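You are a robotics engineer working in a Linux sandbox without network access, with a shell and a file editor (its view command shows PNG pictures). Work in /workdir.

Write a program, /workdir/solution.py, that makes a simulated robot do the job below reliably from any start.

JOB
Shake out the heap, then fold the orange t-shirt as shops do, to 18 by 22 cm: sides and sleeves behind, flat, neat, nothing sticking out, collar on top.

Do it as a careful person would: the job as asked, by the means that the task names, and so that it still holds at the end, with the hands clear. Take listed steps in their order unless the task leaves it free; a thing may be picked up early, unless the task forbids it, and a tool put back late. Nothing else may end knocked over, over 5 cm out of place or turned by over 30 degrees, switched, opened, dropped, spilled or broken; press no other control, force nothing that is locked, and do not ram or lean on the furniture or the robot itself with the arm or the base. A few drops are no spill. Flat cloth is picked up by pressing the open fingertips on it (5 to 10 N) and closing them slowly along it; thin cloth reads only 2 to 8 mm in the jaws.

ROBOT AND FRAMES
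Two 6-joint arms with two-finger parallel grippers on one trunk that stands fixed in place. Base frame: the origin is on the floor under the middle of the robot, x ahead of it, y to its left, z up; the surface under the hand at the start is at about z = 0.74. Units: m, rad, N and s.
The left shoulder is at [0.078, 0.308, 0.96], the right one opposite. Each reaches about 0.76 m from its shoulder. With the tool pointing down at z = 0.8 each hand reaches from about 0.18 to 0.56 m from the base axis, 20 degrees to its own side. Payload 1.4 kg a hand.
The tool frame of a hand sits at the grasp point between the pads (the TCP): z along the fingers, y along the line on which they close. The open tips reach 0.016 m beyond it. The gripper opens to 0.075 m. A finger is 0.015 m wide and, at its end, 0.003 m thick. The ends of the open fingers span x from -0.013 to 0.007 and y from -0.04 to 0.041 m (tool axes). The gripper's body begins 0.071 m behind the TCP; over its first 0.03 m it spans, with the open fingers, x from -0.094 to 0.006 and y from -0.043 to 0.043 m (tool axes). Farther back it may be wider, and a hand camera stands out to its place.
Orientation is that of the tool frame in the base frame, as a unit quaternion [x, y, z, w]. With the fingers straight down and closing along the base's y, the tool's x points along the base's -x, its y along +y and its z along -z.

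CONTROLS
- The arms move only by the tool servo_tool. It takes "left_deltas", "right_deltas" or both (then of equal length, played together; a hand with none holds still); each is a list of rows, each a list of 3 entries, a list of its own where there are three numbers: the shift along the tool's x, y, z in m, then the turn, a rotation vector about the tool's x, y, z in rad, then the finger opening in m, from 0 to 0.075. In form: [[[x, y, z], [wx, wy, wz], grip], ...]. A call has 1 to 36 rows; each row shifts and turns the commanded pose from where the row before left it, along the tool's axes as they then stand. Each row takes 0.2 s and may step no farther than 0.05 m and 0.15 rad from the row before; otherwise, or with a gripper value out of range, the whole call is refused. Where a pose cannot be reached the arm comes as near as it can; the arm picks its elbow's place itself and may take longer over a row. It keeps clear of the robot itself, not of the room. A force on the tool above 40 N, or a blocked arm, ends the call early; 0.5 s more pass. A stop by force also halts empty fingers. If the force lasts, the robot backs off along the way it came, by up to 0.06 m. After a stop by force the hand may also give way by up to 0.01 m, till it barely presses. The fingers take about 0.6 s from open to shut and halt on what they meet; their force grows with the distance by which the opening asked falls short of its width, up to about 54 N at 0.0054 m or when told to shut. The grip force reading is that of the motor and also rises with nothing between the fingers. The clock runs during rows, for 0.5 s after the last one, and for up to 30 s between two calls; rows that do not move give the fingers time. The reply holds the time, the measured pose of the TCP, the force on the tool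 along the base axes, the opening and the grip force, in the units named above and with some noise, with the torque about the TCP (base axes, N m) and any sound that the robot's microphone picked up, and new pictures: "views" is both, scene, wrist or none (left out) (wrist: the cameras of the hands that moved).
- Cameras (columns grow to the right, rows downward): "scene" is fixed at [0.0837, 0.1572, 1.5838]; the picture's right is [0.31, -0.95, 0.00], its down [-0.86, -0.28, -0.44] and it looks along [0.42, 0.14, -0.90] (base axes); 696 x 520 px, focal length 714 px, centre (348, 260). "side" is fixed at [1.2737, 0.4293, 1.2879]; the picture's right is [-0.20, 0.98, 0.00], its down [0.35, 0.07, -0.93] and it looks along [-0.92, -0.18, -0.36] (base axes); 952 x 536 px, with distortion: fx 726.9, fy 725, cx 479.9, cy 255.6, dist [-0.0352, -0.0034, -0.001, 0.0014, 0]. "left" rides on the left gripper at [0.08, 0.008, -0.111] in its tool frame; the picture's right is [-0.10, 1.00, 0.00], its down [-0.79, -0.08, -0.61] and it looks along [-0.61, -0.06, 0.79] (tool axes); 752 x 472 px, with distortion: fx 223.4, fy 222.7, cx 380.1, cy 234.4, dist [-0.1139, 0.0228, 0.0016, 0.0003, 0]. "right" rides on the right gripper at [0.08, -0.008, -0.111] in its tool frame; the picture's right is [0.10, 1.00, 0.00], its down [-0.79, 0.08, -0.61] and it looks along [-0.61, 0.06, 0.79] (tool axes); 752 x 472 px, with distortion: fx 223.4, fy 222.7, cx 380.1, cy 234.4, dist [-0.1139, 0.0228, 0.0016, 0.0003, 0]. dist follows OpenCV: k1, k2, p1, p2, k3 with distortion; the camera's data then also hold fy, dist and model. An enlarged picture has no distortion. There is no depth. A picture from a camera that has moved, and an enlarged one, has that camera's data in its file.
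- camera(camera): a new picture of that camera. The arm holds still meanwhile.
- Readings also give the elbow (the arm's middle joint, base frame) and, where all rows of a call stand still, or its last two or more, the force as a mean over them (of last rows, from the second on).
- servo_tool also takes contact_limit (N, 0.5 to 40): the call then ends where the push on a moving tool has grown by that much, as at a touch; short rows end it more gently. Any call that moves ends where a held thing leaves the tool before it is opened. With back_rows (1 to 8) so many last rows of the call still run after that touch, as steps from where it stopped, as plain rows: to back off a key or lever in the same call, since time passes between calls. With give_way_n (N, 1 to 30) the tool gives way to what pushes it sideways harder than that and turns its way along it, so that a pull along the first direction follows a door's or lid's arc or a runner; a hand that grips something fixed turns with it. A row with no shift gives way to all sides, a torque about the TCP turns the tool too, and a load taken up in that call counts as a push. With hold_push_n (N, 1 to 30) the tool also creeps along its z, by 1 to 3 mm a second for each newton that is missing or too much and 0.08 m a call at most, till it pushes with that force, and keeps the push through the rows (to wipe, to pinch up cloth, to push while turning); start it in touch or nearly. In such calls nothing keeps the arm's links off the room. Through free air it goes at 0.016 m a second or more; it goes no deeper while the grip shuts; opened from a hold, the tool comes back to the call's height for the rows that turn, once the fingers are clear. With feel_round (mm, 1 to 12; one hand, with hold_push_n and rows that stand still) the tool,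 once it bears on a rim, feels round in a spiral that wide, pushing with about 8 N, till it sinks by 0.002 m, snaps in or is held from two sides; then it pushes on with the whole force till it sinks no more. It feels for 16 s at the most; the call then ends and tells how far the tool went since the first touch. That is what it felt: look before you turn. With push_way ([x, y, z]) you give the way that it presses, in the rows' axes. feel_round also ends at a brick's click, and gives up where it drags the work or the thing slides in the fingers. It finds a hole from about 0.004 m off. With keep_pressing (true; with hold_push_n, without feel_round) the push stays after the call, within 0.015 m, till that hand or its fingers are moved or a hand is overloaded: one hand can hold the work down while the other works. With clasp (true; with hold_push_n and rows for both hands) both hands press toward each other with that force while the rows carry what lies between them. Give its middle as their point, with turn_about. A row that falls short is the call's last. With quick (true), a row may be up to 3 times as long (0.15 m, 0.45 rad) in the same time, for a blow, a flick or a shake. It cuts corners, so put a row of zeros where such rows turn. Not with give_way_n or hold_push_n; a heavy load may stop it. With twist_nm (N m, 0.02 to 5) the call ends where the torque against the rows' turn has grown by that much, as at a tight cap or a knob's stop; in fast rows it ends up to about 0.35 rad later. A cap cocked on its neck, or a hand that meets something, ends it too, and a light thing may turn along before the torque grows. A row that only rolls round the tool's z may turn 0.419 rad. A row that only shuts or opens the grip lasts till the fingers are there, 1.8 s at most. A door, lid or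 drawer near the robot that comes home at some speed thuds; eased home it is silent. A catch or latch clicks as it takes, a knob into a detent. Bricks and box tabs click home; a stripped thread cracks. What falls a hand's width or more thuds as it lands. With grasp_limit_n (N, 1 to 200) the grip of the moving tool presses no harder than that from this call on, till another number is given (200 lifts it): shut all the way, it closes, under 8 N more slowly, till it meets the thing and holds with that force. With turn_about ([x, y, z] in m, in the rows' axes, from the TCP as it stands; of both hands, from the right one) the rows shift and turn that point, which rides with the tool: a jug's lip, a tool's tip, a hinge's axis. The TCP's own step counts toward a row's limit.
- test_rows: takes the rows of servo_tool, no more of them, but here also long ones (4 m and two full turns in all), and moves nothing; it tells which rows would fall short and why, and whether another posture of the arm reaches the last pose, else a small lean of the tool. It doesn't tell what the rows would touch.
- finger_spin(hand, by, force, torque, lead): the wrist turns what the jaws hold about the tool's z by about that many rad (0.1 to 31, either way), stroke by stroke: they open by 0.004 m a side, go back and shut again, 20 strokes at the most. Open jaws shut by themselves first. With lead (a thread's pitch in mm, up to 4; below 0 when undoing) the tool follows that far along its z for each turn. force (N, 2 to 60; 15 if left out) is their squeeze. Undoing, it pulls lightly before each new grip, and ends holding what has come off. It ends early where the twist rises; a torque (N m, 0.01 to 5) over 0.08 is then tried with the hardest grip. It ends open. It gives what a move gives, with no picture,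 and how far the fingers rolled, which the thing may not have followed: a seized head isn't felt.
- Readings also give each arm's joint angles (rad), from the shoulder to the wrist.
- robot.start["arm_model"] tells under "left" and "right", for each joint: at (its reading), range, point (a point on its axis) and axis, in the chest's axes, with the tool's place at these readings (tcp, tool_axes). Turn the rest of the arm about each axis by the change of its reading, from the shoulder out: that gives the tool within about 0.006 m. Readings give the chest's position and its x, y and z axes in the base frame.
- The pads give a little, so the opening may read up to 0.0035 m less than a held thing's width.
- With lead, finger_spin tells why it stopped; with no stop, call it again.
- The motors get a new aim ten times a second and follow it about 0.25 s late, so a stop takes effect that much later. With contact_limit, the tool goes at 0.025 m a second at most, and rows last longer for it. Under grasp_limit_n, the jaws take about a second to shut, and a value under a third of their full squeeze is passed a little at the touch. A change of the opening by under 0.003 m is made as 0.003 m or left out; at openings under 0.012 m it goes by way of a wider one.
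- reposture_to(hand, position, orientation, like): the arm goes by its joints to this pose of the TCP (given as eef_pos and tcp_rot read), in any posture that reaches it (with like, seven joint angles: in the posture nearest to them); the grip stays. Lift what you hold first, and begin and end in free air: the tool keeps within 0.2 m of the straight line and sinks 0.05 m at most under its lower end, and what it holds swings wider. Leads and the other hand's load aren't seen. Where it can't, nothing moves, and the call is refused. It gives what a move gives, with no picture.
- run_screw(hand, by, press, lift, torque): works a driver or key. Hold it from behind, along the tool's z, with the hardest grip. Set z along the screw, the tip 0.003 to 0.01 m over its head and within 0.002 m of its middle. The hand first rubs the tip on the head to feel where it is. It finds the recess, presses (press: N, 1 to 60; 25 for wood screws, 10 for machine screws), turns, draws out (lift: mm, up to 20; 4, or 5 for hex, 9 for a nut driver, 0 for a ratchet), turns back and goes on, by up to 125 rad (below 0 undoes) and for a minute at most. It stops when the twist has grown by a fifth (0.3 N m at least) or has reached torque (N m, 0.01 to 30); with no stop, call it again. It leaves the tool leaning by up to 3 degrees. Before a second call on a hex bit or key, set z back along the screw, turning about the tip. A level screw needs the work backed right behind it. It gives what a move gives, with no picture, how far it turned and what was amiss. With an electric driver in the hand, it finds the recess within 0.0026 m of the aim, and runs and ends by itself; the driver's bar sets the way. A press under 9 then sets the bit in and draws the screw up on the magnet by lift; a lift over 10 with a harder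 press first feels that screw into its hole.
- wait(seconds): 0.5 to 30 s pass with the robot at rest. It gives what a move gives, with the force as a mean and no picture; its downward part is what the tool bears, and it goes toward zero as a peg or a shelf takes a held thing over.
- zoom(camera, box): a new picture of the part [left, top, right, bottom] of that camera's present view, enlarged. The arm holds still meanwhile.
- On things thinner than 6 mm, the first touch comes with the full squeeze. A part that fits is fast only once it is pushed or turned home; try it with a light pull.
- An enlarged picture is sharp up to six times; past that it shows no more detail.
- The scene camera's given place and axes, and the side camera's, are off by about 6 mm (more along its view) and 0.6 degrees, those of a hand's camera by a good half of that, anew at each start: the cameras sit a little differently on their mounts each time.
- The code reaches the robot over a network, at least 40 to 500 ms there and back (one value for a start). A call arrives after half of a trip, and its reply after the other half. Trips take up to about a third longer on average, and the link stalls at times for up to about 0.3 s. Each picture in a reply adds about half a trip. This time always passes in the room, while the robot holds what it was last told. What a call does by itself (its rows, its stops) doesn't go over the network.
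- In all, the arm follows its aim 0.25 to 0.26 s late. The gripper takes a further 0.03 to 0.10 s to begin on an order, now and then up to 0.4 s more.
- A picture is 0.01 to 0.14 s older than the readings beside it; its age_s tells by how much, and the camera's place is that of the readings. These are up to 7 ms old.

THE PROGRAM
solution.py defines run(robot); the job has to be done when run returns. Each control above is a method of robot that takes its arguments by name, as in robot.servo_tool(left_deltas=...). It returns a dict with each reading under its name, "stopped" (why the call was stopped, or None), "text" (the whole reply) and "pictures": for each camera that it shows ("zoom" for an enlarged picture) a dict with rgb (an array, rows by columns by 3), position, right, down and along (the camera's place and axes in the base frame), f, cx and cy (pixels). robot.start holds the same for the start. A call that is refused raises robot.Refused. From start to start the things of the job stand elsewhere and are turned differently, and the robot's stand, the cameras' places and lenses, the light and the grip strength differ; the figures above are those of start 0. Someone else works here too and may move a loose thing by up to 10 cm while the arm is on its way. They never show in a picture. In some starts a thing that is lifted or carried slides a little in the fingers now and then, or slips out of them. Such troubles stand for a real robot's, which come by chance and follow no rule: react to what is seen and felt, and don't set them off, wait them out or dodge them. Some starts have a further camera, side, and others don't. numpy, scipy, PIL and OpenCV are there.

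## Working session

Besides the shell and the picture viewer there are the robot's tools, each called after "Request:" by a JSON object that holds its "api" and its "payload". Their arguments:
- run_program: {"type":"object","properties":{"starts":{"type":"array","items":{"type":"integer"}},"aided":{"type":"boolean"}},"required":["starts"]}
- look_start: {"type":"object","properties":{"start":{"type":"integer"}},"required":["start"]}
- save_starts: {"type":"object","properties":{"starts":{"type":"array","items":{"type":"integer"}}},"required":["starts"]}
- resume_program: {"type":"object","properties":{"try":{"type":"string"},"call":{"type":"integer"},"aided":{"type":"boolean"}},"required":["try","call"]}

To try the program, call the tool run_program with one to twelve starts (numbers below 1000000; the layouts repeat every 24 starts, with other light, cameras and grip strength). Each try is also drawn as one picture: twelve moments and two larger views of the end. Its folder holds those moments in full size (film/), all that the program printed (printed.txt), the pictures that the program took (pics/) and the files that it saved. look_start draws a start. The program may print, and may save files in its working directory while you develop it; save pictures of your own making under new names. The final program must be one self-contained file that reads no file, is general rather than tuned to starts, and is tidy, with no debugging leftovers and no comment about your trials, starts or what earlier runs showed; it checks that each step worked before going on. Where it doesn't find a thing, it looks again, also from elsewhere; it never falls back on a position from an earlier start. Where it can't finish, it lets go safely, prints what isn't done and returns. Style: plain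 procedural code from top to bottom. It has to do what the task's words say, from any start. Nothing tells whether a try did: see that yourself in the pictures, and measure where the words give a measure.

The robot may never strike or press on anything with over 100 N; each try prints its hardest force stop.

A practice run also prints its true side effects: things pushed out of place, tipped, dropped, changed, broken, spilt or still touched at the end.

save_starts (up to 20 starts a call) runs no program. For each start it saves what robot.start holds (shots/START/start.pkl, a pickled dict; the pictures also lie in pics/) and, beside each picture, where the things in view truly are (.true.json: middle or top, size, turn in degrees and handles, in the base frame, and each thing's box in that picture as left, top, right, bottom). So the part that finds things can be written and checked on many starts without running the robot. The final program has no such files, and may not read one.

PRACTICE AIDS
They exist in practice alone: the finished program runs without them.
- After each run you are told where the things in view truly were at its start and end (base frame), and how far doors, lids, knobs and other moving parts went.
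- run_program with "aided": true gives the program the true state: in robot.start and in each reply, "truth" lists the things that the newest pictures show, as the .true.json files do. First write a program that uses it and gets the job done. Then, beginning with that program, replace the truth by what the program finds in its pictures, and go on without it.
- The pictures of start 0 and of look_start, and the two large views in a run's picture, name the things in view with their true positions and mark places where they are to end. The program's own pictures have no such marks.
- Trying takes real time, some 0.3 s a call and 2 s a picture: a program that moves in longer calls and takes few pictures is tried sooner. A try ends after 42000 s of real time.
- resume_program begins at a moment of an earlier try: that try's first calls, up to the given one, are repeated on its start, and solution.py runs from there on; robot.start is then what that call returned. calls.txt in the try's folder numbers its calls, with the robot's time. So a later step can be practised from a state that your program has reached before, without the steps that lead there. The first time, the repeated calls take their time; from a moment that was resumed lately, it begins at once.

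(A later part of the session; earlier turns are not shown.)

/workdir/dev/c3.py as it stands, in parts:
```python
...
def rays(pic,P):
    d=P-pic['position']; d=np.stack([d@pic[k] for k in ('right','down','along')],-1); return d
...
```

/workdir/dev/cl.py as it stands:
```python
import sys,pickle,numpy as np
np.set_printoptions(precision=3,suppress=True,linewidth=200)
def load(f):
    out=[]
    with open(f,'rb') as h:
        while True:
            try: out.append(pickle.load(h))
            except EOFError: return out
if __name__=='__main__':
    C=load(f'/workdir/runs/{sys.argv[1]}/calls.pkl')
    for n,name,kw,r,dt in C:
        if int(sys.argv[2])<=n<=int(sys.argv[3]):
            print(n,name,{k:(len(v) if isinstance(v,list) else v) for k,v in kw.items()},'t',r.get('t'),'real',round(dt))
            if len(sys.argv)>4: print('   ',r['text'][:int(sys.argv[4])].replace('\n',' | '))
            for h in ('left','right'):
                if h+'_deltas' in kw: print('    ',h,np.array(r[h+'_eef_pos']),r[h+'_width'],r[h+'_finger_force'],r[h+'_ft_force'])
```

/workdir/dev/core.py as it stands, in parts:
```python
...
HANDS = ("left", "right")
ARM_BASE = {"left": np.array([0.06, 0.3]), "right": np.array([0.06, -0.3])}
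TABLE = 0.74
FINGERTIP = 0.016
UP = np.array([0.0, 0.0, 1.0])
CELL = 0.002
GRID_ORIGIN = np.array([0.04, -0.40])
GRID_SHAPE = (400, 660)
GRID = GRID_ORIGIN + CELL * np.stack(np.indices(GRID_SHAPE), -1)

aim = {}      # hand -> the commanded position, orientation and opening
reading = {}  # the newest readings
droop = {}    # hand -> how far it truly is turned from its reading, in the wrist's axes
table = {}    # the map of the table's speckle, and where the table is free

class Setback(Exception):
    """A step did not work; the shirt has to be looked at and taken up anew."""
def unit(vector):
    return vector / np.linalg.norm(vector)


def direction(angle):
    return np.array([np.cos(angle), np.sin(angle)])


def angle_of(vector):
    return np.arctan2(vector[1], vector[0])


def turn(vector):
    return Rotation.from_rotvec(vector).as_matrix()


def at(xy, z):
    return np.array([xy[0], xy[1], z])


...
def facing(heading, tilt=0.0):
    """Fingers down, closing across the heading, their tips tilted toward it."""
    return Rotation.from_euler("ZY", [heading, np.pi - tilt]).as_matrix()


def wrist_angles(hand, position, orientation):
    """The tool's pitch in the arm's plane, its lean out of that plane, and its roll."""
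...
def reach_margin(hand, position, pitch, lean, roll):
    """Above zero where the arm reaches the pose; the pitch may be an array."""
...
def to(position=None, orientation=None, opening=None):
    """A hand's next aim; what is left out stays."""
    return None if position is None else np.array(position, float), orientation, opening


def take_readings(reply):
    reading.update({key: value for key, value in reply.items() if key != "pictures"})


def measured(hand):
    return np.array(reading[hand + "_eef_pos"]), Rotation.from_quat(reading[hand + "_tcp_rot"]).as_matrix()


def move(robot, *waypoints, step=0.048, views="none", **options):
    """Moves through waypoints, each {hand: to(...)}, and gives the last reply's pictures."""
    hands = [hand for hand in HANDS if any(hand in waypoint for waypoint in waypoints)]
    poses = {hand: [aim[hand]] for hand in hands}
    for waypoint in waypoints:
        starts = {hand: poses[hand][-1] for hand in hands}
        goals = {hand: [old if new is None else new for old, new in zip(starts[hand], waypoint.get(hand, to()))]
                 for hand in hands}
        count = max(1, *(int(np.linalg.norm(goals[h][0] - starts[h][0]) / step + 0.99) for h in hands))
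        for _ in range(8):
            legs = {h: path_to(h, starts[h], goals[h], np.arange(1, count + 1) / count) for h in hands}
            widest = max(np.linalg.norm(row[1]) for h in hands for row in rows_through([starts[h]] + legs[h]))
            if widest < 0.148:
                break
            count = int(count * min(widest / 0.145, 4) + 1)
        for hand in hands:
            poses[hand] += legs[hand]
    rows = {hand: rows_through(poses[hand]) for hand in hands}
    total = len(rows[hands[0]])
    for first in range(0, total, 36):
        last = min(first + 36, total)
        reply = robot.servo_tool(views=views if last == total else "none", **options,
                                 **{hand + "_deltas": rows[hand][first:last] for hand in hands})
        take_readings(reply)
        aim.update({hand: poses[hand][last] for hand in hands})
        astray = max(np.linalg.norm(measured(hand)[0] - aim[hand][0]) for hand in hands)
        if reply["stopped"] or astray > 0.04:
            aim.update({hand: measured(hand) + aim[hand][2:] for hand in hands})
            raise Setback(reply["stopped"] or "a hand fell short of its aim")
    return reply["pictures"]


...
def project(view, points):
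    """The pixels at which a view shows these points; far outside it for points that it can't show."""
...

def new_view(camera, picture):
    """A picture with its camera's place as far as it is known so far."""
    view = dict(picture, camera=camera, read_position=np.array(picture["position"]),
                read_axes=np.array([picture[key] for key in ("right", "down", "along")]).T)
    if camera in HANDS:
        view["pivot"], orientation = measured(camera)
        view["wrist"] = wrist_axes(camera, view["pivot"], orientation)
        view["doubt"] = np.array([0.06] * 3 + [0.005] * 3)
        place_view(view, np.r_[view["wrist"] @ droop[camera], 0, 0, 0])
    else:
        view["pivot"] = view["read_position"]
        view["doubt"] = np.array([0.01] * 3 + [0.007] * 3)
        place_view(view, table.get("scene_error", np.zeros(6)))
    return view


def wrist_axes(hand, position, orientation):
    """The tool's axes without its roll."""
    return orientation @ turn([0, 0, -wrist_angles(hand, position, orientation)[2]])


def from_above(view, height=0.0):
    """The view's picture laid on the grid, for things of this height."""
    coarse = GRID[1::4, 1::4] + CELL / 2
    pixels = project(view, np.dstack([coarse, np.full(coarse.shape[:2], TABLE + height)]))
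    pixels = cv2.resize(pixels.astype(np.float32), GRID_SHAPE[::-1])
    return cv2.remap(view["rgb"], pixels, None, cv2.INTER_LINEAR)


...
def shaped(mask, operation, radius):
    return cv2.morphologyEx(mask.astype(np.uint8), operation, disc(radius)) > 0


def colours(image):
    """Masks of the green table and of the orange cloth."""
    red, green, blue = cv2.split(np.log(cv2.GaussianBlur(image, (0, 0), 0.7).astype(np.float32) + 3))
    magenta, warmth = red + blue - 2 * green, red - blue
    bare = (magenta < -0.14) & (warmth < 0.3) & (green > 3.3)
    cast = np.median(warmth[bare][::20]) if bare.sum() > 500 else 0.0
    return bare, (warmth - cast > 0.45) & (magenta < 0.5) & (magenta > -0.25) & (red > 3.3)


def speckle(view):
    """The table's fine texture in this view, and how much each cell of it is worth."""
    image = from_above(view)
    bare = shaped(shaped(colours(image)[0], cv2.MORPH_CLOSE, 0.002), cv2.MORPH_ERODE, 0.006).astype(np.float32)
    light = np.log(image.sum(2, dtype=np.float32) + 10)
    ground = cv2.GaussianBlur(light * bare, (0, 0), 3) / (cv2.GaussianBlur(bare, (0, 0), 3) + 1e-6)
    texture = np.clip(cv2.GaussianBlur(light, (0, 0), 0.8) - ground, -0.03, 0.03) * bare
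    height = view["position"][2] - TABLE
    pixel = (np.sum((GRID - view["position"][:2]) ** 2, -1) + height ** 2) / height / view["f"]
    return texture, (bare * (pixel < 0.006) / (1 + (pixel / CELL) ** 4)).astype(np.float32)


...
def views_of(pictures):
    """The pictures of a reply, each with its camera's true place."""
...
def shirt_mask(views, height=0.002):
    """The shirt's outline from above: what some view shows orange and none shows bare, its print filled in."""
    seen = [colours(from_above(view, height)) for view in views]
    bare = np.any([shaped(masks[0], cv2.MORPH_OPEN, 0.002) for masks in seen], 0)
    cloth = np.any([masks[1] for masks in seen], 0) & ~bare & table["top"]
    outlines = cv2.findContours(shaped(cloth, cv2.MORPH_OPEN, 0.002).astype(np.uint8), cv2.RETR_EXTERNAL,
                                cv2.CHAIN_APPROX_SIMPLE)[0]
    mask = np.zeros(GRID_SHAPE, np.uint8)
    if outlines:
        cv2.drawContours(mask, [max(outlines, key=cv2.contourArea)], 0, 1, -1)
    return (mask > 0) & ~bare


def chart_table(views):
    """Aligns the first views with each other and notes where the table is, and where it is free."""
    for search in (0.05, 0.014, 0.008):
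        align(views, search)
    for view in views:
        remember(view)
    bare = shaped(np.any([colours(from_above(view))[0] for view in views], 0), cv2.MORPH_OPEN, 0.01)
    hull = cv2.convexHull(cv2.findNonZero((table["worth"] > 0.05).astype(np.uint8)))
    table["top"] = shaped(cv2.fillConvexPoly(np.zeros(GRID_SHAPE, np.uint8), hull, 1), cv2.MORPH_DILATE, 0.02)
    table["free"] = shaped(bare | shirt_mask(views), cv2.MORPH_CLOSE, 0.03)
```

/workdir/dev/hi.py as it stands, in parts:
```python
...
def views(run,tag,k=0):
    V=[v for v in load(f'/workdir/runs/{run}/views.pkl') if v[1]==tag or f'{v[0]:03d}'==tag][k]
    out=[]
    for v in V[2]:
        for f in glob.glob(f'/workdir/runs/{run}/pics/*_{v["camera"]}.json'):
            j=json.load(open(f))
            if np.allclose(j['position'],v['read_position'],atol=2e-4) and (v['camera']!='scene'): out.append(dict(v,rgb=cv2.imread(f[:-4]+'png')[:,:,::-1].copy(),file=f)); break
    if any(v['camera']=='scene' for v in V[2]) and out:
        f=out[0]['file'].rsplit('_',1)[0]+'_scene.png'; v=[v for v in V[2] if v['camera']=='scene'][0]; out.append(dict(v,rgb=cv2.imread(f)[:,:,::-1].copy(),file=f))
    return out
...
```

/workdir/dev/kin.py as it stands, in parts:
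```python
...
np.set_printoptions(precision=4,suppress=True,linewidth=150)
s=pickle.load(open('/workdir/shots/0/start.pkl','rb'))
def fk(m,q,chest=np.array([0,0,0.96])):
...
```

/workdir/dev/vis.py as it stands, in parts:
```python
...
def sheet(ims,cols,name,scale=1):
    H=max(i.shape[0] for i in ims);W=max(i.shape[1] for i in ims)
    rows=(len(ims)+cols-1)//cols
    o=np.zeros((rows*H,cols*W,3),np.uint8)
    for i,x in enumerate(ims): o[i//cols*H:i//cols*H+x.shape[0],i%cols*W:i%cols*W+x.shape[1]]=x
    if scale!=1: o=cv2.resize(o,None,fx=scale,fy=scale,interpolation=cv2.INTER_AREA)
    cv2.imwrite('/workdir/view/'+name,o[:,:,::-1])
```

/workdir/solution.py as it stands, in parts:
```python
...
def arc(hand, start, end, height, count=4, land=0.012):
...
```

View /workdir/view/a.png

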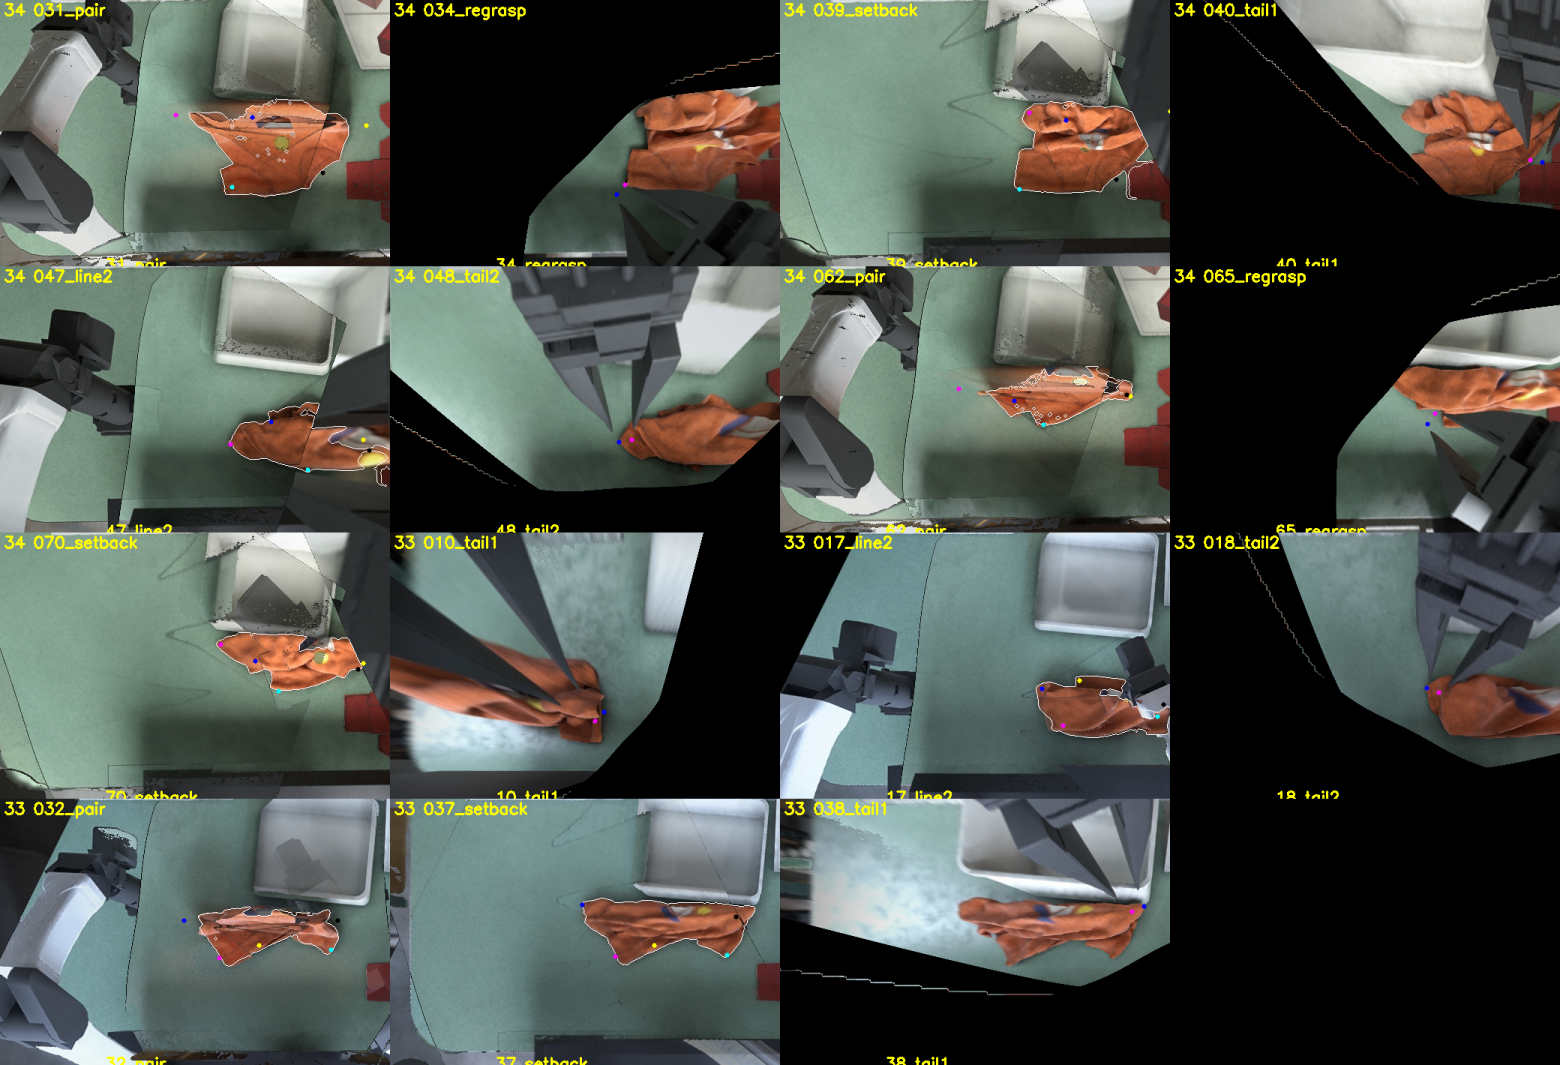

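```bash
cd /workdir/dev; cp core.py core5.py; python - <<'E'
s=open('core.py').read()
a=s.index('def colours(image):'); b=s.index('def speckle(view):')
s=s[:a]+'''def colours(view, height=0.0):
    """Masks, on the grid, of the bare table and of the orange cloth."""
    tints, light = tints_of(cv2.GaussianBlur(from_above(view, height), (0, 0), 0.7))
    magenta, warmth = cv2.split(tints - view["table_tint"])
    bare = (abs(magenta) < 0.15) & (abs(warmth) < 0.3) & (light > 3.3)
    return bare, (warmth > 0.55) & (magenta > 0.05) & (magenta < 0.8) & (light > 3.3)


'''+s[b:]
s=s.replace('''def new_view(camera, picture):''','''def tints_of(image):
    """How magenta and how warm each pixel is, and the logarithm of its brightness."""
    red, green, blue = cv2.split(np.log(image.astype(np.float32) + 3))
    return cv2.merge([red + blue - 2 * green, red - blue]), np.maximum(red, green)


def table_tint(camera, image):
    """The tint that the green table has in this camera."""
    tints, light = tints_of(cv2.blur(image, (4, 4))[::6, ::6])
    tints = tints[light > 3.8]
    if camera not in cast:
        cast[camera] = np.median(tints[tints[:, 0] < np.percentile(tints[:, 0], 25)], 0)
    for _ in range(3):
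        alike = tints[np.linalg.norm(tints - cast[camera], axis=1) < 0.12]
        if len(alike) > 800:
            cast[camera] = np.median(alike, 0)
    return cast[camera]


def new_view(camera, picture):''')
s=s.replace('''    view = dict(picture, camera=camera, read_position=np.array(picture["position"]),
''','''    view = dict(picture, camera=camera, table_tint=table_tint(camera, picture["rgb"]),
                read_position=np.array(picture["position"]),
''')
s=s.replace('colours(image)[0]','colours(view)[0]').replace('colours(from_above(view, height))','colours(view, height)').replace('colours(from_above(view))','colours(view)')
s=s.replace('''table = {} ''','''shift = {}    # hand -> how far it truly is from its reading, near the table
cast = {}     # camera -> the table's tint in its pictures
table = {} ''')
s=s.replace('''            if widest < 0.148:
                break
            count = int(count * min(widest / 0.145, 4) + 1)''','''            if widest < widest_turn:
                break
            count = int(count * min(widest / widest_turn, 4) + 1)''').replace('''    poses = {hand: [aim[hand]] for hand in hands}
''','''    poses = {hand: [aim[hand]] for hand in hands}
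    widest_turn = 0.44 if options.get("quick") else 0.147
''').replace('step=0.048, views="none", **options','step=0.048, views="none", lag=0.04, **options').replace('astray > 0.04','astray > lag')
s=s.replace('''    table["free"] = shaped(bare | shirt_mask(views), cv2.MORPH_CLOSE, 0.03)''','''    cloth = shaped(shirt_mask(views), cv2.MORPH_DILATE, 0.02)
    table["free"] = shaped(bare | cloth, cv2.MORPH_CLOSE, 0.03)''')
open('core.py','w').write(s)
E
cat > devlog.py <<'E'


# ---- development only
import os, pickle, time
np.set_printoptions(precision=3, suppress=True, linewidth=200)
DEV = {'n': 0, 'stage': ''}
def note(*a):
    a = [round(float(x), 4) if isinstance(x, (float, np.floating)) else x for x in a]
    with open('log.txt', 'a') as f: print(f"[{DEV['n']} t{reading.get('t',0)}]", *a, file=f)
def stage(name):
    DEV['stage'] = name
    if 'mock' in DEV: DEV['mock'].stage(name)
def startno():
    return int(os.getcwd().split('start')[-1].split('_')[0])
def tryno():
    return int(os.getcwd().split('/')[-1].split('_')[0])
class Logged:
    def __init__(s, robot):
        s.robot = robot; s.start = robot.start; s.Refused = robot.Refused
        pickle.dump(robot.start, open('start.pkl', 'wb'))
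    def __getattr__(s, name):
        def call(**kw):
            t = time.time(); r = getattr(s.robot, name)(**kw); DEV['n'] += 1
            lean = dict(r, pictures={c: {k: v for k, v in p.items() if k != 'rgb'} for c, p in r.get('pictures', {}).items()})
            if 'truth' in r:
                lean['truth'] = [x for x in r['truth'] if 'shirt' in x['name']]
                if lean['truth']: DEV['truth'] = lean['truth'][0]
            with open('calls.pkl', 'ab') as f: pickle.dump((DEV['n'], name, kw, lean, time.time() - t), f)
            if r.get('stopped'): note('STOPPED', r['stopped'])
            if 'out of reach' in r.get('text', ''): note('SHORT', r['text'][r['text'].index('out of reach') - 11:][:220].split('\n')[0])
            return r
        return call
def snap(views, mask=None, marks=(), tag=''):
    lean = [dict(v, rgb=cv2.imencode('.jpg', v['rgb'], [1, 95])[1]) for v in views]
    with open('views.pkl', 'ab') as f:
        pickle.dump(dict(n=DEV['n'], tag=DEV['stage'] + tag, views=lean, mask=None if mask is None else np.packbits(mask), marks=np.array(marks), truth=DEV.get('truth'),
                         aim=dict(aim), hands={h: measured(h) for h in aim}, state=(dict(droop), dict(cast), dict(shift))), f)
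def truth():
    t = DEV['truth']; return np.array(t['own_corners'] + [t['neck']])
E
cat > snaps.py <<'E'
"""usage: snaps.py out cols scale runglob tagregex [box x0 x1 y0 y1]"""
import sys,glob,re,pickle,cv2,numpy as np,core
from cl import load
from vis import sheet
def records(run):
    R=load(run+'/views.pkl')
    for r in R: r['run']=run
    return R
def views(r): return [dict(v,rgb=cv2.imdecode(v['rgb'],1)) for v in r['views']]
def mask(r): return None if r['mask'] is None else np.unpackbits(r['mask'])[:400*660].reshape(400,660)>0
def draw(r,box=(0.1,0.76,-0.3,0.78),res=0.002,m=None,marks=None,text=''):
    X,Y=np.meshgrid(np.arange(box[1],box[0],-res),np.arange(box[3],box[2],-res),indexing='ij'); P=np.dstack([X,Y,X*0+0.744]); num=0; den=1e-9
    for v in views(r):
        im=cv2.remap(v['rgb'],core.project(v,P).astype(np.float32),None,cv2.INTER_LINEAR)
        t,l=core.tints_of(cv2.GaussianBlur(im,(0,0),0.7)); t=t-v['table_tint']; good=((abs(t[...,0])<0.15)&(abs(t[...,1])<0.3)|(t[...,1]>0.55))&(l>3.3)
        h=v['position'][2]-0.74; px=(np.sum((P[...,:2]-v['position'][:2])**2,-1)+h*h)/h/v['f']
        w=(good+0.002*(im.sum(2)>0))*(0.002/px)**4*(0.5 if v['camera']=='scene' else 1); num=num+im*w[...,None]; den=den+w[...,None]
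    im=np.ascontiguousarray((num/den).astype(np.uint8)); pix=lambda p:np.round(np.stack([box[3]-p[...,1],box[1]-p[...,0]],-1)/res).astype(np.int32)
    m=mask(r) if m is None else m
    if m is not None:
        for c in cv2.findContours(m.astype(np.uint8),cv2.RETR_LIST,cv2.CHAIN_APPROX_NONE)[0]: cv2.polylines(im,[pix(core.GRID[c[:,0,1],c[:,0,0]])],True,(255,255,255),1)
    for k,p in enumerate(r['marks'] if marks is None else marks): cv2.circle(im,tuple(map(int,pix(np.array(p[:2])))),3,[(0,0,255),(255,0,255),(0,255,255),(255,255,0),(0,0,0),(255,255,255)][k%6],-1)
    o=f" o{r['truth']['lies_open']} z{r['truth']['top_z']}" if r['truth'] else ''
    cv2.putText(im,f"{r['run'].split('start')[1]} {r['n']} {r['tag']}{o} {text}",(3,16),0,0.55,(255,255,0),2); return im
if __name__=='__main__':
    box=tuple(map(float,sys.argv[6:10])) or (0.1,0.76,-0.3,0.78); ims=[]
    for run in sorted(glob.glob(sys.argv[4] if sys.argv[4][0]=='/' else '/workdir/runs/'+sys.argv[4])):
        ims+=[draw(r,box,0.002/float(sys.argv[3])) for r in records(run) if re.search(sys.argv[5],r['tag'])]
    sheet(ims,int(sys.argv[2]),sys.argv[1],1)
E
cat > hands.py <<'E'


# ---------------------------------------------------------------- handling cloth

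HULL = np.array([[x, y, z] for x in (-0.094, -0.045, 0.006) for y in (-0.055, 0.055) for z in (-0.075, -0.12)] +
                [[0.1, y, z] for y in (-0.025, 0.025) for z in (-0.1, -0.13)] + [[0, -0.04, -0.2], [0, 0.04, -0.2]])
BEAM = np.array([0.165, 0.47, 0.89])


def wrapped(angle):
    return (angle + np.pi) % (2 * np.pi) - np.pi


def cells(points):
    """The grid's indices of these points."""
    indices = np.clip(np.round((points[..., :2] - GRID_ORIGIN) / CELL), 0, np.array(GRID_SHAPE) - 1).astype(int)
    return indices[..., 0], indices[..., 1]


def headed(hand, position, heading, opening=None, tilt=0.0):
    """An aim with the fingers down and as near to this heading as the wrist turns."""
    radial = angle_of(np.asarray(position[:2]) - ARM_BASE[hand])
    heading = radial + np.clip(wrapped(heading - radial), -1.85, 1.85)
    return to(position, turn(at(direction(radial - np.pi / 2), 0) * tilt) @ facing(heading), opening)


def stance(hand, spot, closing, heading):
    """The orientation in which the fingertips reach a spot on the table, clear of the robot and of other things,
    closing as nearly as they can along a direction, and near to the wished heading."""
    changes, sides, tilts = np.meshgrid(np.arange(-1.5, 1.51, 0.125), (-1, 1), np.arange(-0.52, 0.62, 0.08))
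    headings = angle_of(closing) + sides * np.pi / 2 + changes
    costs = 3 * abs(changes) + abs(tilts) + 0.4 * abs(wrapped(headings - heading))
    order = np.argsort(costs, None)
    angles = np.c_[headings.flat[order], np.pi - tilts.flat[order]]
    for orientation in Rotation.from_euler("ZY", angles).as_matrix():
        position = at(spot, TABLE) - FINGERTIP * orientation[:, 2]
        hull = position + HULL @ orientation.T
        beside = ~table["free"][cells(hull)] & (hull[:, 0] > 0.4) & (hull[:, 2] < TABLE + 0.1)
        if beside.any() or np.all(hull < BEAM, 1).any():
            continue
        wrist = wrist_angles(hand, position, orientation)
        if abs(wrist[2]) < 1.9 and all(reach_margin(hand, position + UP * dz, *wrist) > 0 for dz in (-0.02, 0.03)):
            return orientation
    raise Setback("the %s hand can't reach the cloth" % hand)


def tips_at(hand, spot, height, orientation, opening=None):
    """The aim that truly brings the fingertips this high over a spot."""
    position = at(spot, TABLE + height) - FINGERTIP * orientation[:, 2] - shift[hand]
    return to(position, turn(-wrist_axes(hand, position, orientation) @ droop[hand]) @ orientation, opening)


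def pressed_at(hand, spot, orientation):
    """The aim that presses the fingertips on a spot; the arm is softer the farther it reaches."""
    return tips_at(hand, spot, -0.007 - 0.045 * np.sum((spot - ARM_BASE[hand]) ** 2), orientation)


def above(hand, height):
    return to(aim[hand][0] + UP * height)


def hover(robot, spots, stances, opening):
    """Brings the hands just over their spots and gives what each one's camera sees from there."""
    shift.update({hand: np.zeros(3) for hand in spots})
    ways = [{hand: tips_at(hand, spots[hand], height, stances[hand], opening) for hand in spots}
            for height in (0.125, 0.055)]
    views = {view["camera"]: view for view in views_of(move(robot, *ways, views="wrist"))}
    for hand in spots:
        shift[hand] = views[hand]["error"][3:] + (measured(hand)[0] - aim[hand][0]) * [0.5, 0.5, 0]
    return views


def farthest(mask, way, near=None, within=0.0):
    """The point of a mask that lies farthest in a direction, of those near a point if one is given."""
    points = GRID[mask]
    if near is not None:
        points = points[np.linalg.norm(points - near, axis=1) < within]
    if len(points) < 30:
        raise Setback("no cloth is where it was expected")
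    return points[np.argpartition(points @ way, -5)[-5:]].mean(0)


def tip_of(mask, way, near=None, within=0.0):
    """The outline's farthest corner in a direction, and the way that it points."""
    for _ in range(2):
        tip = farthest(mask, way, near, within)
        points = GRID[mask]
        outward = unit(tip - points[np.linalg.norm(points - tip, axis=1) < 0.045].mean(0))
        way, near, within = unit(way + outward), tip, 0.05
    return tip, outward


def grip(corner, outward, heading, inward=None, aside=0.0, search=0.05):
    """Where to pinch: at a corner that points outward, looked for again from near, and closing along inward."""
    return {"corner": corner, "outward": outward, "heading": heading, "aside": aside, "search": search,
            "inward": -outward if inward is None else inward}


def check_hold(hands):
    for hand in hands:
        if reading[hand + "_width"] < 0.0006:
            raise Setback("the %s hand holds no cloth" % hand)


def pinch(robot, grips, bite=0.036, overhang=-0.004):
    """Pinches up the cloth's edge, the outer finger overhanging it; gives the points under the inner fingers."""
    held, grips = {}, dict(grips)
    for attempt in range(3):
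        gap = bite + overhang
        spots = {hand: g["corner"] + g["aside"] + g["inward"] * (bite - gap / 2) for hand, g in grips.items()}
        stances = {hand: stance(hand, spots[hand], g["inward"], g["heading"]) for hand, g in grips.items()}
        views = hover(robot, spots, stances, gap)
        for hand, g in grips.items():
            if g["search"]:
                moved = farthest(shirt_mask([views[hand]]), g["outward"], g["corner"], g["search"]) - g["corner"]
                note('  pinch', hand, g['corner'], 'moved', moved * 1000, 'agreed', views[hand]['agreed'], 'shift', shift[hand] * 1000)
                g["corner"], spots[hand] = g["corner"] + moved, spots[hand] + moved
                if np.linalg.norm(moved) > 0.015:
                    stances[hand] = stance(hand, spots[hand], g["inward"], g["heading"])
            closing = stances[hand][:2, 1]
            held[hand] = spots[hand] + np.sign(closing @ g["inward"]) * closing * gap / 2, stances[hand]
        snap(list(views.values()), None, [p for h in grips for p in (grips[h]['corner'], held[h][0])], '.pinch')
        move(robot, {hand: tips_at(hand, spots[hand], 0.018, stances[hand]) for hand in grips},
             {hand: pressed_at(hand, spots[hand], stances[hand]) for hand in grips}, step=0.03, lag=0.05)
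        pressed = {h: ((measured(h)[0] - aim[h][0]) * 1000, reading[h + '_ft_force'][2]) for h in grips}
        move(robot, {hand: to(opening=0.0) for hand in grips}, lag=0.05)
        for h in grips: note('  closed', h, 'bite', bite, overhang, 'head', round(np.degrees(angle_of(stances[h][:2, 1])) - 90), 'tilt', round(np.arccos(-stances[h][2, 2]), 2), 'off', round(np.degrees(np.arccos(min(1, abs(stances[h][:2, 1] @ grips[h]['inward']))))), 'lag', *pressed[h], 'w', reading[h + '_width'], reading[h + '_finger_force'])
        grips = {hand: g for hand, g in grips.items() if reading[hand + "_width"] < 0.0006}
        if not grips:
            return held
        move(robot, {hand: above(hand, 0.06) for hand in grips})
        bite, overhang = bite + 0.01, min(overhang, 0.0)
    raise Setback("the fingers catch no cloth")


def stroke(robot, paths, headings):
    """Presses the fingertips on the cloth and slides it along a path of spots for each hand."""
    stances = {}
    for hand, path in paths.items():
        far = max(path, key=lambda spot: np.linalg.norm(spot - ARM_BASE[hand]))
        stances[hand] = stance(hand, far, direction(headings[hand] + np.pi / 2), headings[hand])
    views = hover(robot, {hand: path[0] for hand, path in paths.items()}, stances, 0.014)
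    snap(list(views.values()), None, [p for h in paths for p in (paths[h][0], paths[h][-1])], '.stroke')
    ways = [{hand: pressed_at(hand, spot, stances[hand]) for hand, spot in zip(paths, spots)}
            for spots in zip(*paths.values())]
    move(robot, {hand: tips_at(hand, path[0], 0.018, stances[hand]) for hand, path in paths.items()},
         ways[0], *ways, step=0.028, lag=0.06)
    for h in paths: note('  stroked', h, np.array(paths[h]).ravel(), 'lag', (measured(h)[0] - aim[h][0]) * 1000, reading[h + '_ft_force'])


def shake(robot, hands):
    low, high = ({hand: above(hand, height) for hand in hands} for height in (-0.07, 0))
    move(robot, low, high, low, high, step=0.14, quick=True)
    check_hold(hands)


def let_go(robot, hands, rise=0.06):
    move(robot, {hand: to(opening=0.04) for hand in hands}, {hand: above(hand, rise) for hand in hands}, lag=0.06)


def span():
    return np.linalg.norm(measured("left")[0] - measured("right")[0])


def stretch(robot):
    """Draws the hands apart till the cloth between them is just taut, and gives their distance."""
    while True:
        apart = aim["left"][0] - aim["right"][0]
        check_hold(HANDS)
        note('  stretch', np.linalg.norm(apart), span())
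        if np.linalg.norm(apart) - span() > 0.0105 or span() > 0.53:
            return span()
        move(robot, {"left": to(aim["left"][0] + 0.014 * unit(apart)), "right": to(aim["right"][0] - 0.014 * unit(apart))})


def carry_over(robot, held, targets, landing=0.012):
    """Carries pinched edges over in an arc."""
    ways = [{} for _ in range(5)]
    for hand, (start, orientation) in held.items():
        heading = angle_of(orientation[:2, 1]) - np.pi / 2
        arrival = stance(hand, targets[hand], orientation[:2, 1], heading)
        height = 0.012 + 0.3 * np.linalg.norm(targets[hand] - start)
        for way, angle in zip(ways, np.linspace(0.7, np.pi, len(ways))):
            spot = start + (targets[hand] - start) * (1 - np.cos(angle)) / 2
            way[hand] = tips_at(hand, spot, landing + height * np.sin(angle), orientation if angle < 1.5 else arrival)
    snap(views_of(move(robot, *ways, step=0.035, views="both")), None, list(targets.values()), '.over')
    note('  over', [(h, measured(h)[0], (measured(h)[0] - aim[h][0]) * 1000, reading[h + '_width']) for h in held])
    check_hold(held)
    onward = {hand: at(unit(targets[hand] - held[hand][0]), 0) for hand in held}
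    move(robot, {hand: to(opening=0.016) for hand in held},
         {hand: to(aim[hand][0] + 0.02 * onward[hand] + 0.004 * UP, None, 0.045) for hand in held},
         {hand: to(aim[hand][0] + 0.03 * onward[hand] + 0.05 * UP) for hand in held})
E
cat > exp6.py <<'E'


# ---------------------------------------------------------------- the shirt
SHIRT = np.array([[-0.15, 0], [0.15, 0], [-0.24, 0.322], [0.24, 0.322], [-0.053, 0.44], [0.053, 0.44]])
OVERVIEW = {"left": headed("left", (0.3, 0.44, 1.15), 0.25, 0.0), "right": headed("right", (0.33, -0.08, 1.08), 2.0, 0.0)}
P = {}

def frame_at(origin, angle):
    return np.array(origin, float), np.array([direction(angle - np.pi / 2), direction(angle)])

def placed(frame, points):
    return frame[0] + np.asarray(points) @ frame[1]

def local(frame, points):
    return (points - frame[0]) @ frame[1].T

def look(robot, hands=HANDS, poses=OVERVIEW):
    rise = {h: to(at(aim[h][0], max(aim[h][0][2], 0.87))) for h in hands}
    views = views_of(move(robot, rise, {h: poses[h] for h in hands}, views='both'))
    mask = shirt_mask(views)
    snap(views, mask, truth(), '.look'); note(DEV['stage'], 'look', [int(v.get('agreed', 0)) for v in views], 'open', DEV['truth']['lies_open'], 'area', mask.sum() * CELL ** 2, 'top', DEV['truth']['top_z'], truth().ravel())
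    return mask

def survey(robot):
    take_readings(robot.start)
    for hand in HANDS:
        aim[hand], droop[hand], shift[hand] = measured(hand) + (0.075,), np.zeros(3), np.zeros(3)
    views = [new_view(hand, robot.start['pictures'][hand]) for hand in HANDS]
    pictures = move(robot, {'left': headed('left', (0.33, 0.45, 1.0), -1.0, 0.0), 'right': headed('right', (0.3, -0.12, 0.98), 0.7, 0.0)}, views='wrist')
    views += [new_view(c, p) for c, p in pictures.items()]
    views += [new_view(c, p) for c, p in move(robot, OVERVIEW, views='both').items()]
    chart_table(views); mask = shirt_mask(views)
    snap(views, mask); note('survey', [int(v['agreed']) for v in views], cast)
    pickle.dump(table, open('table.pkl', 'wb'))
    return mask

def take_heap(robot, mask):
    centre = GRID[mask].mean(0)
    park = headed('right', (0.28, -0.25, 1.0), 1.5)
    if mask.sum() * CELL ** 2 < 0.036 and np.linalg.norm(centre - ARM_BASE['left']) < 0.47:
        move(robot, {'left': headed('left', at(centre, 0.93), 0, 0.075), 'right': park}, {'left': to(at(centre, 0.8))})
        move(robot, {'left': to(opening=0.0)}); note('heap', centre, reading['left_width'])
    else: move(robot, {'right': park})
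    if reading['left_width'] < 0.0006:
        move(robot, {'left': above('left', 0.03)})
        tip, outward = tip_of(mask, np.array([0, 1.0]))
        pinch(robot, {'left': grip(tip, outward, -0.5)}, 0.045)
    move(robot, {'left': above('left', 0.2)}, {'left': headed('left', (0.33, 0.05, 1.27), -0.7)})
    shake(robot, ['left'])
    move(robot, {'left': to((0.33, -0.1, 1.22))}, {'left': headed('left', (0.33, 0.34, 0.79), -0.3)})
    let_go(robot, ['left'])

def take_ends(robot, mask):
    stage('tail1')
    tip, outward = tip_of(mask, np.array([0, -1.0]))
    pinch(robot, {'right': grip(tip, unit(outward + [0, -1]), 0.8)})
    move(robot, {'right': above('right', 0.2), 'left': headed('left', (0.33, 0.56, 1.1), -1.1)}, {'right': headed('right', (0.33, 0.14, 1.34), 1.0)})
    shake(robot, ['right'])
    stage('tail2')
    move(robot, {'right': to((0.32, 0.24, 1.29))}, {'right': headed('right', (0.31, -0.2, 0.86), 1.0)})
    mask = look(robot, ['left'], poses={'left': headed('left', (0.31, 0.30, 0.98), -1.57)})
    check_hold(['right'])
    points = GRID[mask]; far = points[np.argmax(np.linalg.norm(points - aim['right'][0][:2], axis=1))]
    way = unit(far - aim['right'][0][:2]); tip, outward = tip_of(mask, way)
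    pinch(robot, {'left': grip(tip, unit(outward + way), -1.0)})

def pair(x, y, width, z, depth=0.0):
    return {'left': headed('left', (x, y + width / 2, z + depth), -1.3), 'right': headed('right', (x, y - width / 2, z), 1.3)}

def held_names():
    T = truth(); out = []
    for h in HANDS:
        d = np.linalg.norm(T - measured(h)[0], axis=1); out.append(int(d.argmin()) if d.min() < 0.11 else -1); note('   holds', h, d)
    return out

def regrasp(robot, mask, wanted, width, y):
    grips = {}
    for hand, k in wanted.items():
        T = truth()[k, :2]
        tip, outward = tip_of(mask, unit(T - [0.42, y + 0.3 * (T[1] - y)]), T, 0.05)
        grips[hand] = grip(tip, outward, -0.9 if hand == 'left' else 0.9, search=0.07)
    let_go(robot, list(grips)); pinch(robot, grips, 0.032)

def to_side_hold(robot):
    side = False
    for _ in range(7):
        if side:
            stage('side')
            width = min(span(), 0.28)
            move(robot, {h: above(h, 0.13) for h in HANDS}, pair(0.4, 0.3, width, 1.22, 0.04))
            width = stretch(robot); shake(robot, HANDS)
            views = views_of(move(robot, pair(0.47, 0.33, width - 0.005, 1.22, 0.04), views='both')); snap(views, None, truth(), '.hang')
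            l, r = held_names(); note('side', l, r, width)
            if (l, r) == (2, 1): return width
            if (l, r) == (3, 0):
                stage('toggle'); y = 0.27
                def at_depth(xl, zl, xr, zr):
                    dy = np.sqrt(max(width ** 2 - (xl - xr) ** 2 - (zl - zr) ** 2, 0.01))
                    return {'left': headed('left', (xl, 0.1 + dy, zl), -1.0), 'right': headed('right', (xr, 0.1, zr), 1.3)}
                views = views_of(move(robot, at_depth(0.21, 1.24, 0.23, 1.22), at_depth(0.23, 1.17, 0.24, 1.15), at_depth(0.36, 1.04, 0.29, 1.02), at_depth(0.53, 0.87, 0.43, 0.87), views='both'))
                mask = shirt_mask(views); snap(views, mask, truth(), '.look'); note('toggle', truth().ravel())
                regrasp(robot, mask, {'left': 2, 'right': 1}, width, y); continue
        stage('pair'); y = 0.06
        width = min(span(), 0.44) if side or _ == 0 else max(span(), 0.4)
        move(robot, {h: above(h, 0.15) for h in HANDS}, pair(0.3, y, width, 1.2))
        width = stretch(robot); shake(robot, HANDS)
        views = views_of(move(robot, pair(0.22, y, width, 1.15), pair(0.23, y, width, 1.07), pair(0.43, y, width, 0.86), views='both'))
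        mask = shirt_mask(views); T = truth(); l, r = held_names(); snap(views, mask, T, '.look'); note('pair', l, r, width, T.ravel())
        side = False
        if l in (2, 3) and r == 3 - l: side = True; continue
        if l in (2, 3) and r != l - 2: wanted, side = {'right': 3 - l}, True
        elif r in (0, 1) and l != -1: wanted, side = {'left': 3 - r}, True
        elif r in (2, 3): wanted = {'left': 5 - r}
        elif l in (0, 1): wanted, side = {'right': 1 - l}, False
        else: raise Setback('unknown hold')
        if wanted == {'right': 1 - l}:
            let_go(robot, ['right']); raise Setback('neck hold')
        regrasp(robot, mask, wanted, width, y)
    raise Setback('no side hold')

def lay_place():
    """The frame in which the open shirt has most room and is best reached."""
    room = cv2.distanceTransform(table['free'].astype(np.uint8), cv2.DIST_L2, 3) - cv2.distanceTransform((~table['free']).astype(np.uint8), cv2.DIST_L2, 3)
    rim = np.array([[0.15, 0], [0.1, 0], [0.15, 0.06], [0.2, 0.13], [0.26, 0.2], [0.24, 0.32], [0.053, 0.44], [-0.053, 0.44], [-0.22, 0.32]])
    best = None
    for angle in np.radians(np.arange(74, 103, 2)):
        for x in np.arange(0.22, 0.3, 0.01):
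            for y in np.arange(0.1, 0.3, 0.01):
                frame = frame_at(np.array([x, y]) + 0.15 * direction(angle - np.pi / 2), angle)
                hem, near, far = placed(frame, [[-0.135, 0.015], [-0.225, 0.32], [0.225, 0.32]])
                faults = np.r_[0.025 - CELL * room[cells(placed(frame, rim))], np.linalg.norm(hem - ARM_BASE['right']) - 0.585, 0.24 - hem[0],
                               np.linalg.norm(far - ARM_BASE['left']) - 0.58, min(0.54 - near[1], 0.225 - near[0])]
                cost = np.sum(np.maximum(faults, 0)) + 0.05 * y + 0.1 * x
                if best is None or cost < best[0]: best = cost, frame, faults
    note('place', best[1][0], np.degrees(angle_of(best[1][1][1])), best[2])
    return best[1]

def lay(robot, frame, holds, lean, width, fling=False):
    way = direction(lean); deepest = way @ SHIRT[3]
    def over(line, travel=1.0, rise=0.0, tilt=0.0):
        spots = {}
        for hand, limit in (('right', 0.27), ('left', 0.45)):
            depth = max(line - way @ holds[hand], 0)
            spots[hand] = at(placed(frame, holds[hand] + way * min(depth, limit, travel)), TABLE + FINGERTIP + 0.008 + depth + rise)
        spots['right'][:2] = ARM_BASE['right'] + unit(spots['right'][:2] - ARM_BASE['right']) * min(np.linalg.norm(spots['right'][:2] - ARM_BASE['right']), 0.71)
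        apart = spots['left'] - spots['right']; spots['left'] = spots['right'] + unit(apart) * min(np.linalg.norm(apart), width)
        spots['left'][2] = max(spots['left'][2], TABLE + FINGERTIP + 0.008)
        return {'left': headed('left', spots['left'], -0.6, tilt=tilt), 'right': headed('right', spots['right'], 1.4, tilt=tilt)}
    last = min(way @ h for h in holds.values())
    if fling:
        move(robot, over(deepest, 0.0, 0.02, 0.7), over(deepest, 0.0, 0.02, 0.7))
        line = last + 0.29
        move(robot, over(deepest, 0.28, 0.02, 0.7), over(line, 0.28, 0, 0.7), over(line - 0.1, 0.28, 0, 0.6), step=0.11, quick=True, lag=0.06)
        first = line - 0.15
    else:
        move(robot, over(deepest, rise=0.03)); first = deepest - 0.03
    move(robot, *[over(line) for line in np.linspace(first, last, int((first - last) / 0.06) + 2)], step=0.045)
    check_hold(HANDS)

def corners_of(mask, axes):
    out, axis = axes
    hems = [farthest(mask, 0.8 * side * out - axis) for side in (-1, 1)]
    cuffs = [farthest(mask, side * out + 0.25 * axis) for side in (-1, 1)]
    across = unit(cuffs[1] - cuffs[0]); up = np.array([-across[1], across[0]])
    return np.array(hems + cuffs + [farthest(mask, up + 0.28 * side * across) for side in (-1, 1)])

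def fitted(corners):
    a, b = SHIRT - SHIRT.mean(0), corners - corners.mean(0)
    angle = np.arctan2(np.sum(a[:, 0] * b[:, 1] - a[:, 1] * b[:, 0]), np.sum(a * b)) + np.pi / 2
    axes = frame_at((0, 0), angle)[1]
    frame = corners.mean(0) - SHIRT.mean(0) @ axes, axes
    note('  fit', frame[0], round(np.degrees(angle)), local(frame, corners).ravel())
    return frame

def side_line(mask, frame, side, levels):
    points = local(frame, GRID[mask])
    return [placed(frame, (side * np.percentile(side * points[abs(points[:, 1] - v) < 0.02, 0], 98.5), v)) for v in levels]

PULLS = [({3: 0.35, 5: 0.65}, (-0.012, -0.018), (0, 1)), ({2: 0.35, 4: 0.65}, (0.012, -0.018), (0, 1)), ({1: 1}, (-0.022, 0.022), (0.6, -0.8)),
         ({0: 1}, (0.025, 0.025), (-0.6, -0.8)), ({3: 1}, (-0.035, -0.005), (1, 0))]

def smooth(robot, mask, frame):
    corners = corners_of(mask, frame[1]); a, b = side_line(mask, frame, -1, (0.06, 0.2))
    angle = (angle_of(b - a) + angle_of(frame[1][1])) / 2
    goal = frame_at(corners[0] + 0.15 * direction(angle - np.pi / 2), angle)
    for k in range(4):
        fitted(corners); gaps = placed(goal, SHIRT) - corners
        wants = [sum(w * gaps[i] for i, w in mix.items()) @ (np.array(out) @ goal[1]) for mix, _, out in PULLS]; note('  wants', np.array(wants))
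        if max(wants) < 0.02: break
        stage('smooth')
        mix, inset, _ = PULLS[int(np.argmax(wants))]
        start = sum(w * corners[i] for i, w in mix.items()) + np.array(inset) @ goal[1]; gap = sum(w * gaps[i] for i, w in mix.items())
        stroke(robot, {'left': [start, start + gap + 0.005 * unit(gap)]}, {'left': angle_of(start - ARM_BASE['left']) + (0.9 if 0 in mix else 0)})
        mask = look(robot, ['left']); corners = corners_of(mask, goal[1])
    return mask

def side_grip(corners, k, frame, heading):
    out, axis = frame[1]; side = out * np.sign(SHIRT[k, 0])
    return grip(corners[k], unit(side - axis) if k < 2 else unit(side + 0.15 * axis), heading, -side, axis * 0.014 * (k < 2), 0.04)

def mirrored(frame, point, line):
    u, v = local(frame, point)
    return placed(frame, (2 * line - u + 0.006 * np.sign(line), v))

def fold_side(robot, grips, frame, line):
    held = pinch(robot, grips, P['bite'], P['overhang'])
    carry_over(robot, held, {h: mirrored(frame, held[h][0], line) for h in held})

def profile(mask, frame):
    points = local(frame, GRID[mask]); ends = np.percentile(points[:, 1], [0.2, 99.8])
    rows = [np.percentile(points[abs(points[:, 1] - v) < 0.008, 0], [0.5, 99.5]) for v in np.linspace(ends[0] + 0.02, ends[1] - 0.05, 7)]
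    note('  profile', ends, np.array(rows).T.ravel())

def strip_frame(mask, axes):
    points = GRID[mask]; frame = points.mean(0), axes; v = local(frame, points)[:, 1]
    middles = [np.mean(side_line(mask, frame, -1, [level]) + side_line(mask, frame, 1, [level]), 0) for level in (v.min() + 0.08, v.max() - 0.08)]
    frame = frame_at(middles[0], angle_of(middles[1] - middles[0])); points = local(frame, points)
    ends = np.percentile(points[abs(points[:, 0]) < 0.07, 1], [0.5, 99.9])
    return (placed(frame, (0, ends[0])), frame[1]), ends[1] - ends[0]

def fold_up(robot, frame):
    mask = look(robot, ['left'] if P['flatten'] == 'relay' else HANDS)
    if P['flatten'] == 'relay':
        stage('relay'); out, axis = frame[1]
        corner = farthest(mask, unit(axis - 0.9 * out), placed(frame, (-0.08, 0.39)), 0.1)
        pinch(robot, {'left': grip(corner, unit(axis - 0.9 * out), 1.3, out, -0.016 * axis, 0.04)}, 0.03, 0.012)
        apart = unit(aim['left'][0] - aim['right'][0]) * span()
        move(robot, {h: above(h, 0.08) for h in HANDS}, {'right': headed('right', (0.4, 0.18, 1.13), 1.4), 'left': headed('left', (0.4 + 0.02, 0.18 + np.hypot(*apart[:2]) - 0.02, 1.09), 1.3)})
        width = stretch(robot); shake(robot, HANDS); note('width', width)
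        frame = frame_at(frame[0] + [0.0, -0.03], angle_of(axis))
        lay_again(robot, frame, width)
        let_go(robot, ['left'], 0.12)
        hold = placed(frame, (-0.125, 0.015)); R = stance('right', hold, out, 1.4)
        carry_over(robot, {'right': (hold, R)}, {'right': mirrored(frame, hold, -0.09)})
        stage('near'); mask = look(robot); profile(mask, frame)
        a, b = side_line(mask, frame, -1, (0.1, 0.36)); angle = angle_of(b - a)
        frame = frame_at(a + 0.09 * direction(angle - np.pi / 2) - 0.1 * direction(angle), angle)
    else:
        mask = smooth(robot, mask, frame); frame = fitted(corners_of(mask, frame[1]))
    stage('farsleeve'); corners = corners_of(mask, frame[1])
    fold_side(robot, {'left': side_grip(corners, 3, frame, 1.0)}, frame, 0.09)
    mask = look(robot, ['left']); profile(mask, frame)
    stage('farhem'); corners = corners_of(mask, frame[1])
    fold_side(robot, {'left': side_grip(corners, 1, frame, 1.4)}, frame, 0.09)
    mask = look(robot, ['left']); profile(mask, frame)
    if P['flatten'] != 'relay':
        stage('near'); corners = corners_of(mask, frame[1])
        fold_side(robot, {'left': side_grip(corners, 2, frame, 1.4), 'right': side_grip(corners, 0, frame, 1.4)}, frame, -0.09)
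        mask = look(robot); profile(mask, frame)
    frame, length = strip_frame(mask, frame[1]); out, axis = frame[1]; note('strip', frame[0], length)
    if P['half'] == 'one':
        stage('half'); points = local(frame, GRID[mask]); top = np.percentile(points[abs(points[:, 0]) < 0.01, 1], 99.5)
        held = pinch(robot, {'left': grip(placed(frame, (0, top)), axis, 0, search=0)}, P['neck_bite'], 0.006)
    else:
        stage('drag')
        free = table['free'][:, cells(np.array([0, -0.1]))[1]:cells(np.array([0, 0.25]))[1]].all(1); xb = GRID[:, 0, 0][~free & (GRID[:, 0, 0] > 0.42)].min()
        x = min(0.34, xb - 0.11); starts = {'left': placed(frame, (0.06, 0.03)), 'right': placed(frame, (-0.06, 0.03))}
        paths = {h: [starts[h], np.array([x + s * 0.06, starts[h][1] - 0.14]), np.array([x + s * 0.06, 0.27 - length + 0.03])] for h, s in (('left', 1), ('right', -1))}
        if P['drag'] == 'press':
            stroke(robot, paths, {'left': -0.9, 'right': 1.2})
        else:
            held = pinch(robot, {h: grip(placed(frame, (s * 0.06, 0)), -axis, -0.9 * s, search=0) for h, s in (('left', 1), ('right', -1))}, 0.032, 0.006)
            ends = {h: stance(h, paths[h][2], held[h][1][:2, 1], angle_of(held[h][1][:2, 1]) - np.pi / 2) for h in held}
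            move(robot, {h: tips_at(h, starts[h], 0.015, held[h][1]) for h in held}, {h: tips_at(h, paths[h][1], 0.015, held[h][1]) for h in held}, {h: tips_at(h, paths[h][2], 0.015, ends[h]) for h in held}, step=0.035)
            check_hold(HANDS); let_go(robot, HANDS)
        mask = look(robot, poses={'left': headed('left', (0.32, 0.36, 1.1), -1.4, 0), 'right': headed('right', (0.3, -0.3, 1.05), 1.4, 0)})
        frame, length = strip_frame(mask, frame_at((0, 0), np.pi / 2)[1]); out, axis = frame[1]; note('strip', frame[0], length); profile(mask, frame)
        stage('half')
        held = pinch(robot, {h: grip(farthest(mask, axis + s * out), unit(axis + s * out), -0.8 * s, -unit(axis + 0.3 * s * out), -0.012 * s * out, 0.03) for h, s in (('left', 1), ('right', -1))}, 0.035, 0.01)
    carry_over(robot, held, {h: placed(frame, local(frame, held[h][0]) * [1, -1] + [0, length]) for h in held}, 0.025)
    stage('end'); mask = look(robot)
    size = np.array(cv2.minAreaRect(np.argwhere(mask).astype(np.float32))[1]) * CELL; note('END', size, mask.sum() * CELL ** 2 / size.prod(), DEV['truth']['top_z'])

def lay_again(robot, frame, width):
    holds = {'right': np.array([-0.135, 0.015]), 'left': np.array([-0.085, 0.015 + width - 0.005])}; ways = []
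    for line in np.linspace(0.26, -0.135, 8):
        way = {}
        for hand, limit in (('right', 0.26), ('left', 0.34)):
            depth = max(line - holds[hand][0], 0)
            way[hand] = headed(hand, at(placed(frame, holds[hand] + [min(depth, limit), 0]), TABLE + FINGERTIP + 0.008 + depth), 1.35)
        ways.append(way)
    move(robot, ways[0]); move(robot, *ways[1:], step=0.045); check_hold(HANDS)

def run(robot):
    robot = Logged(robot); n = startno()
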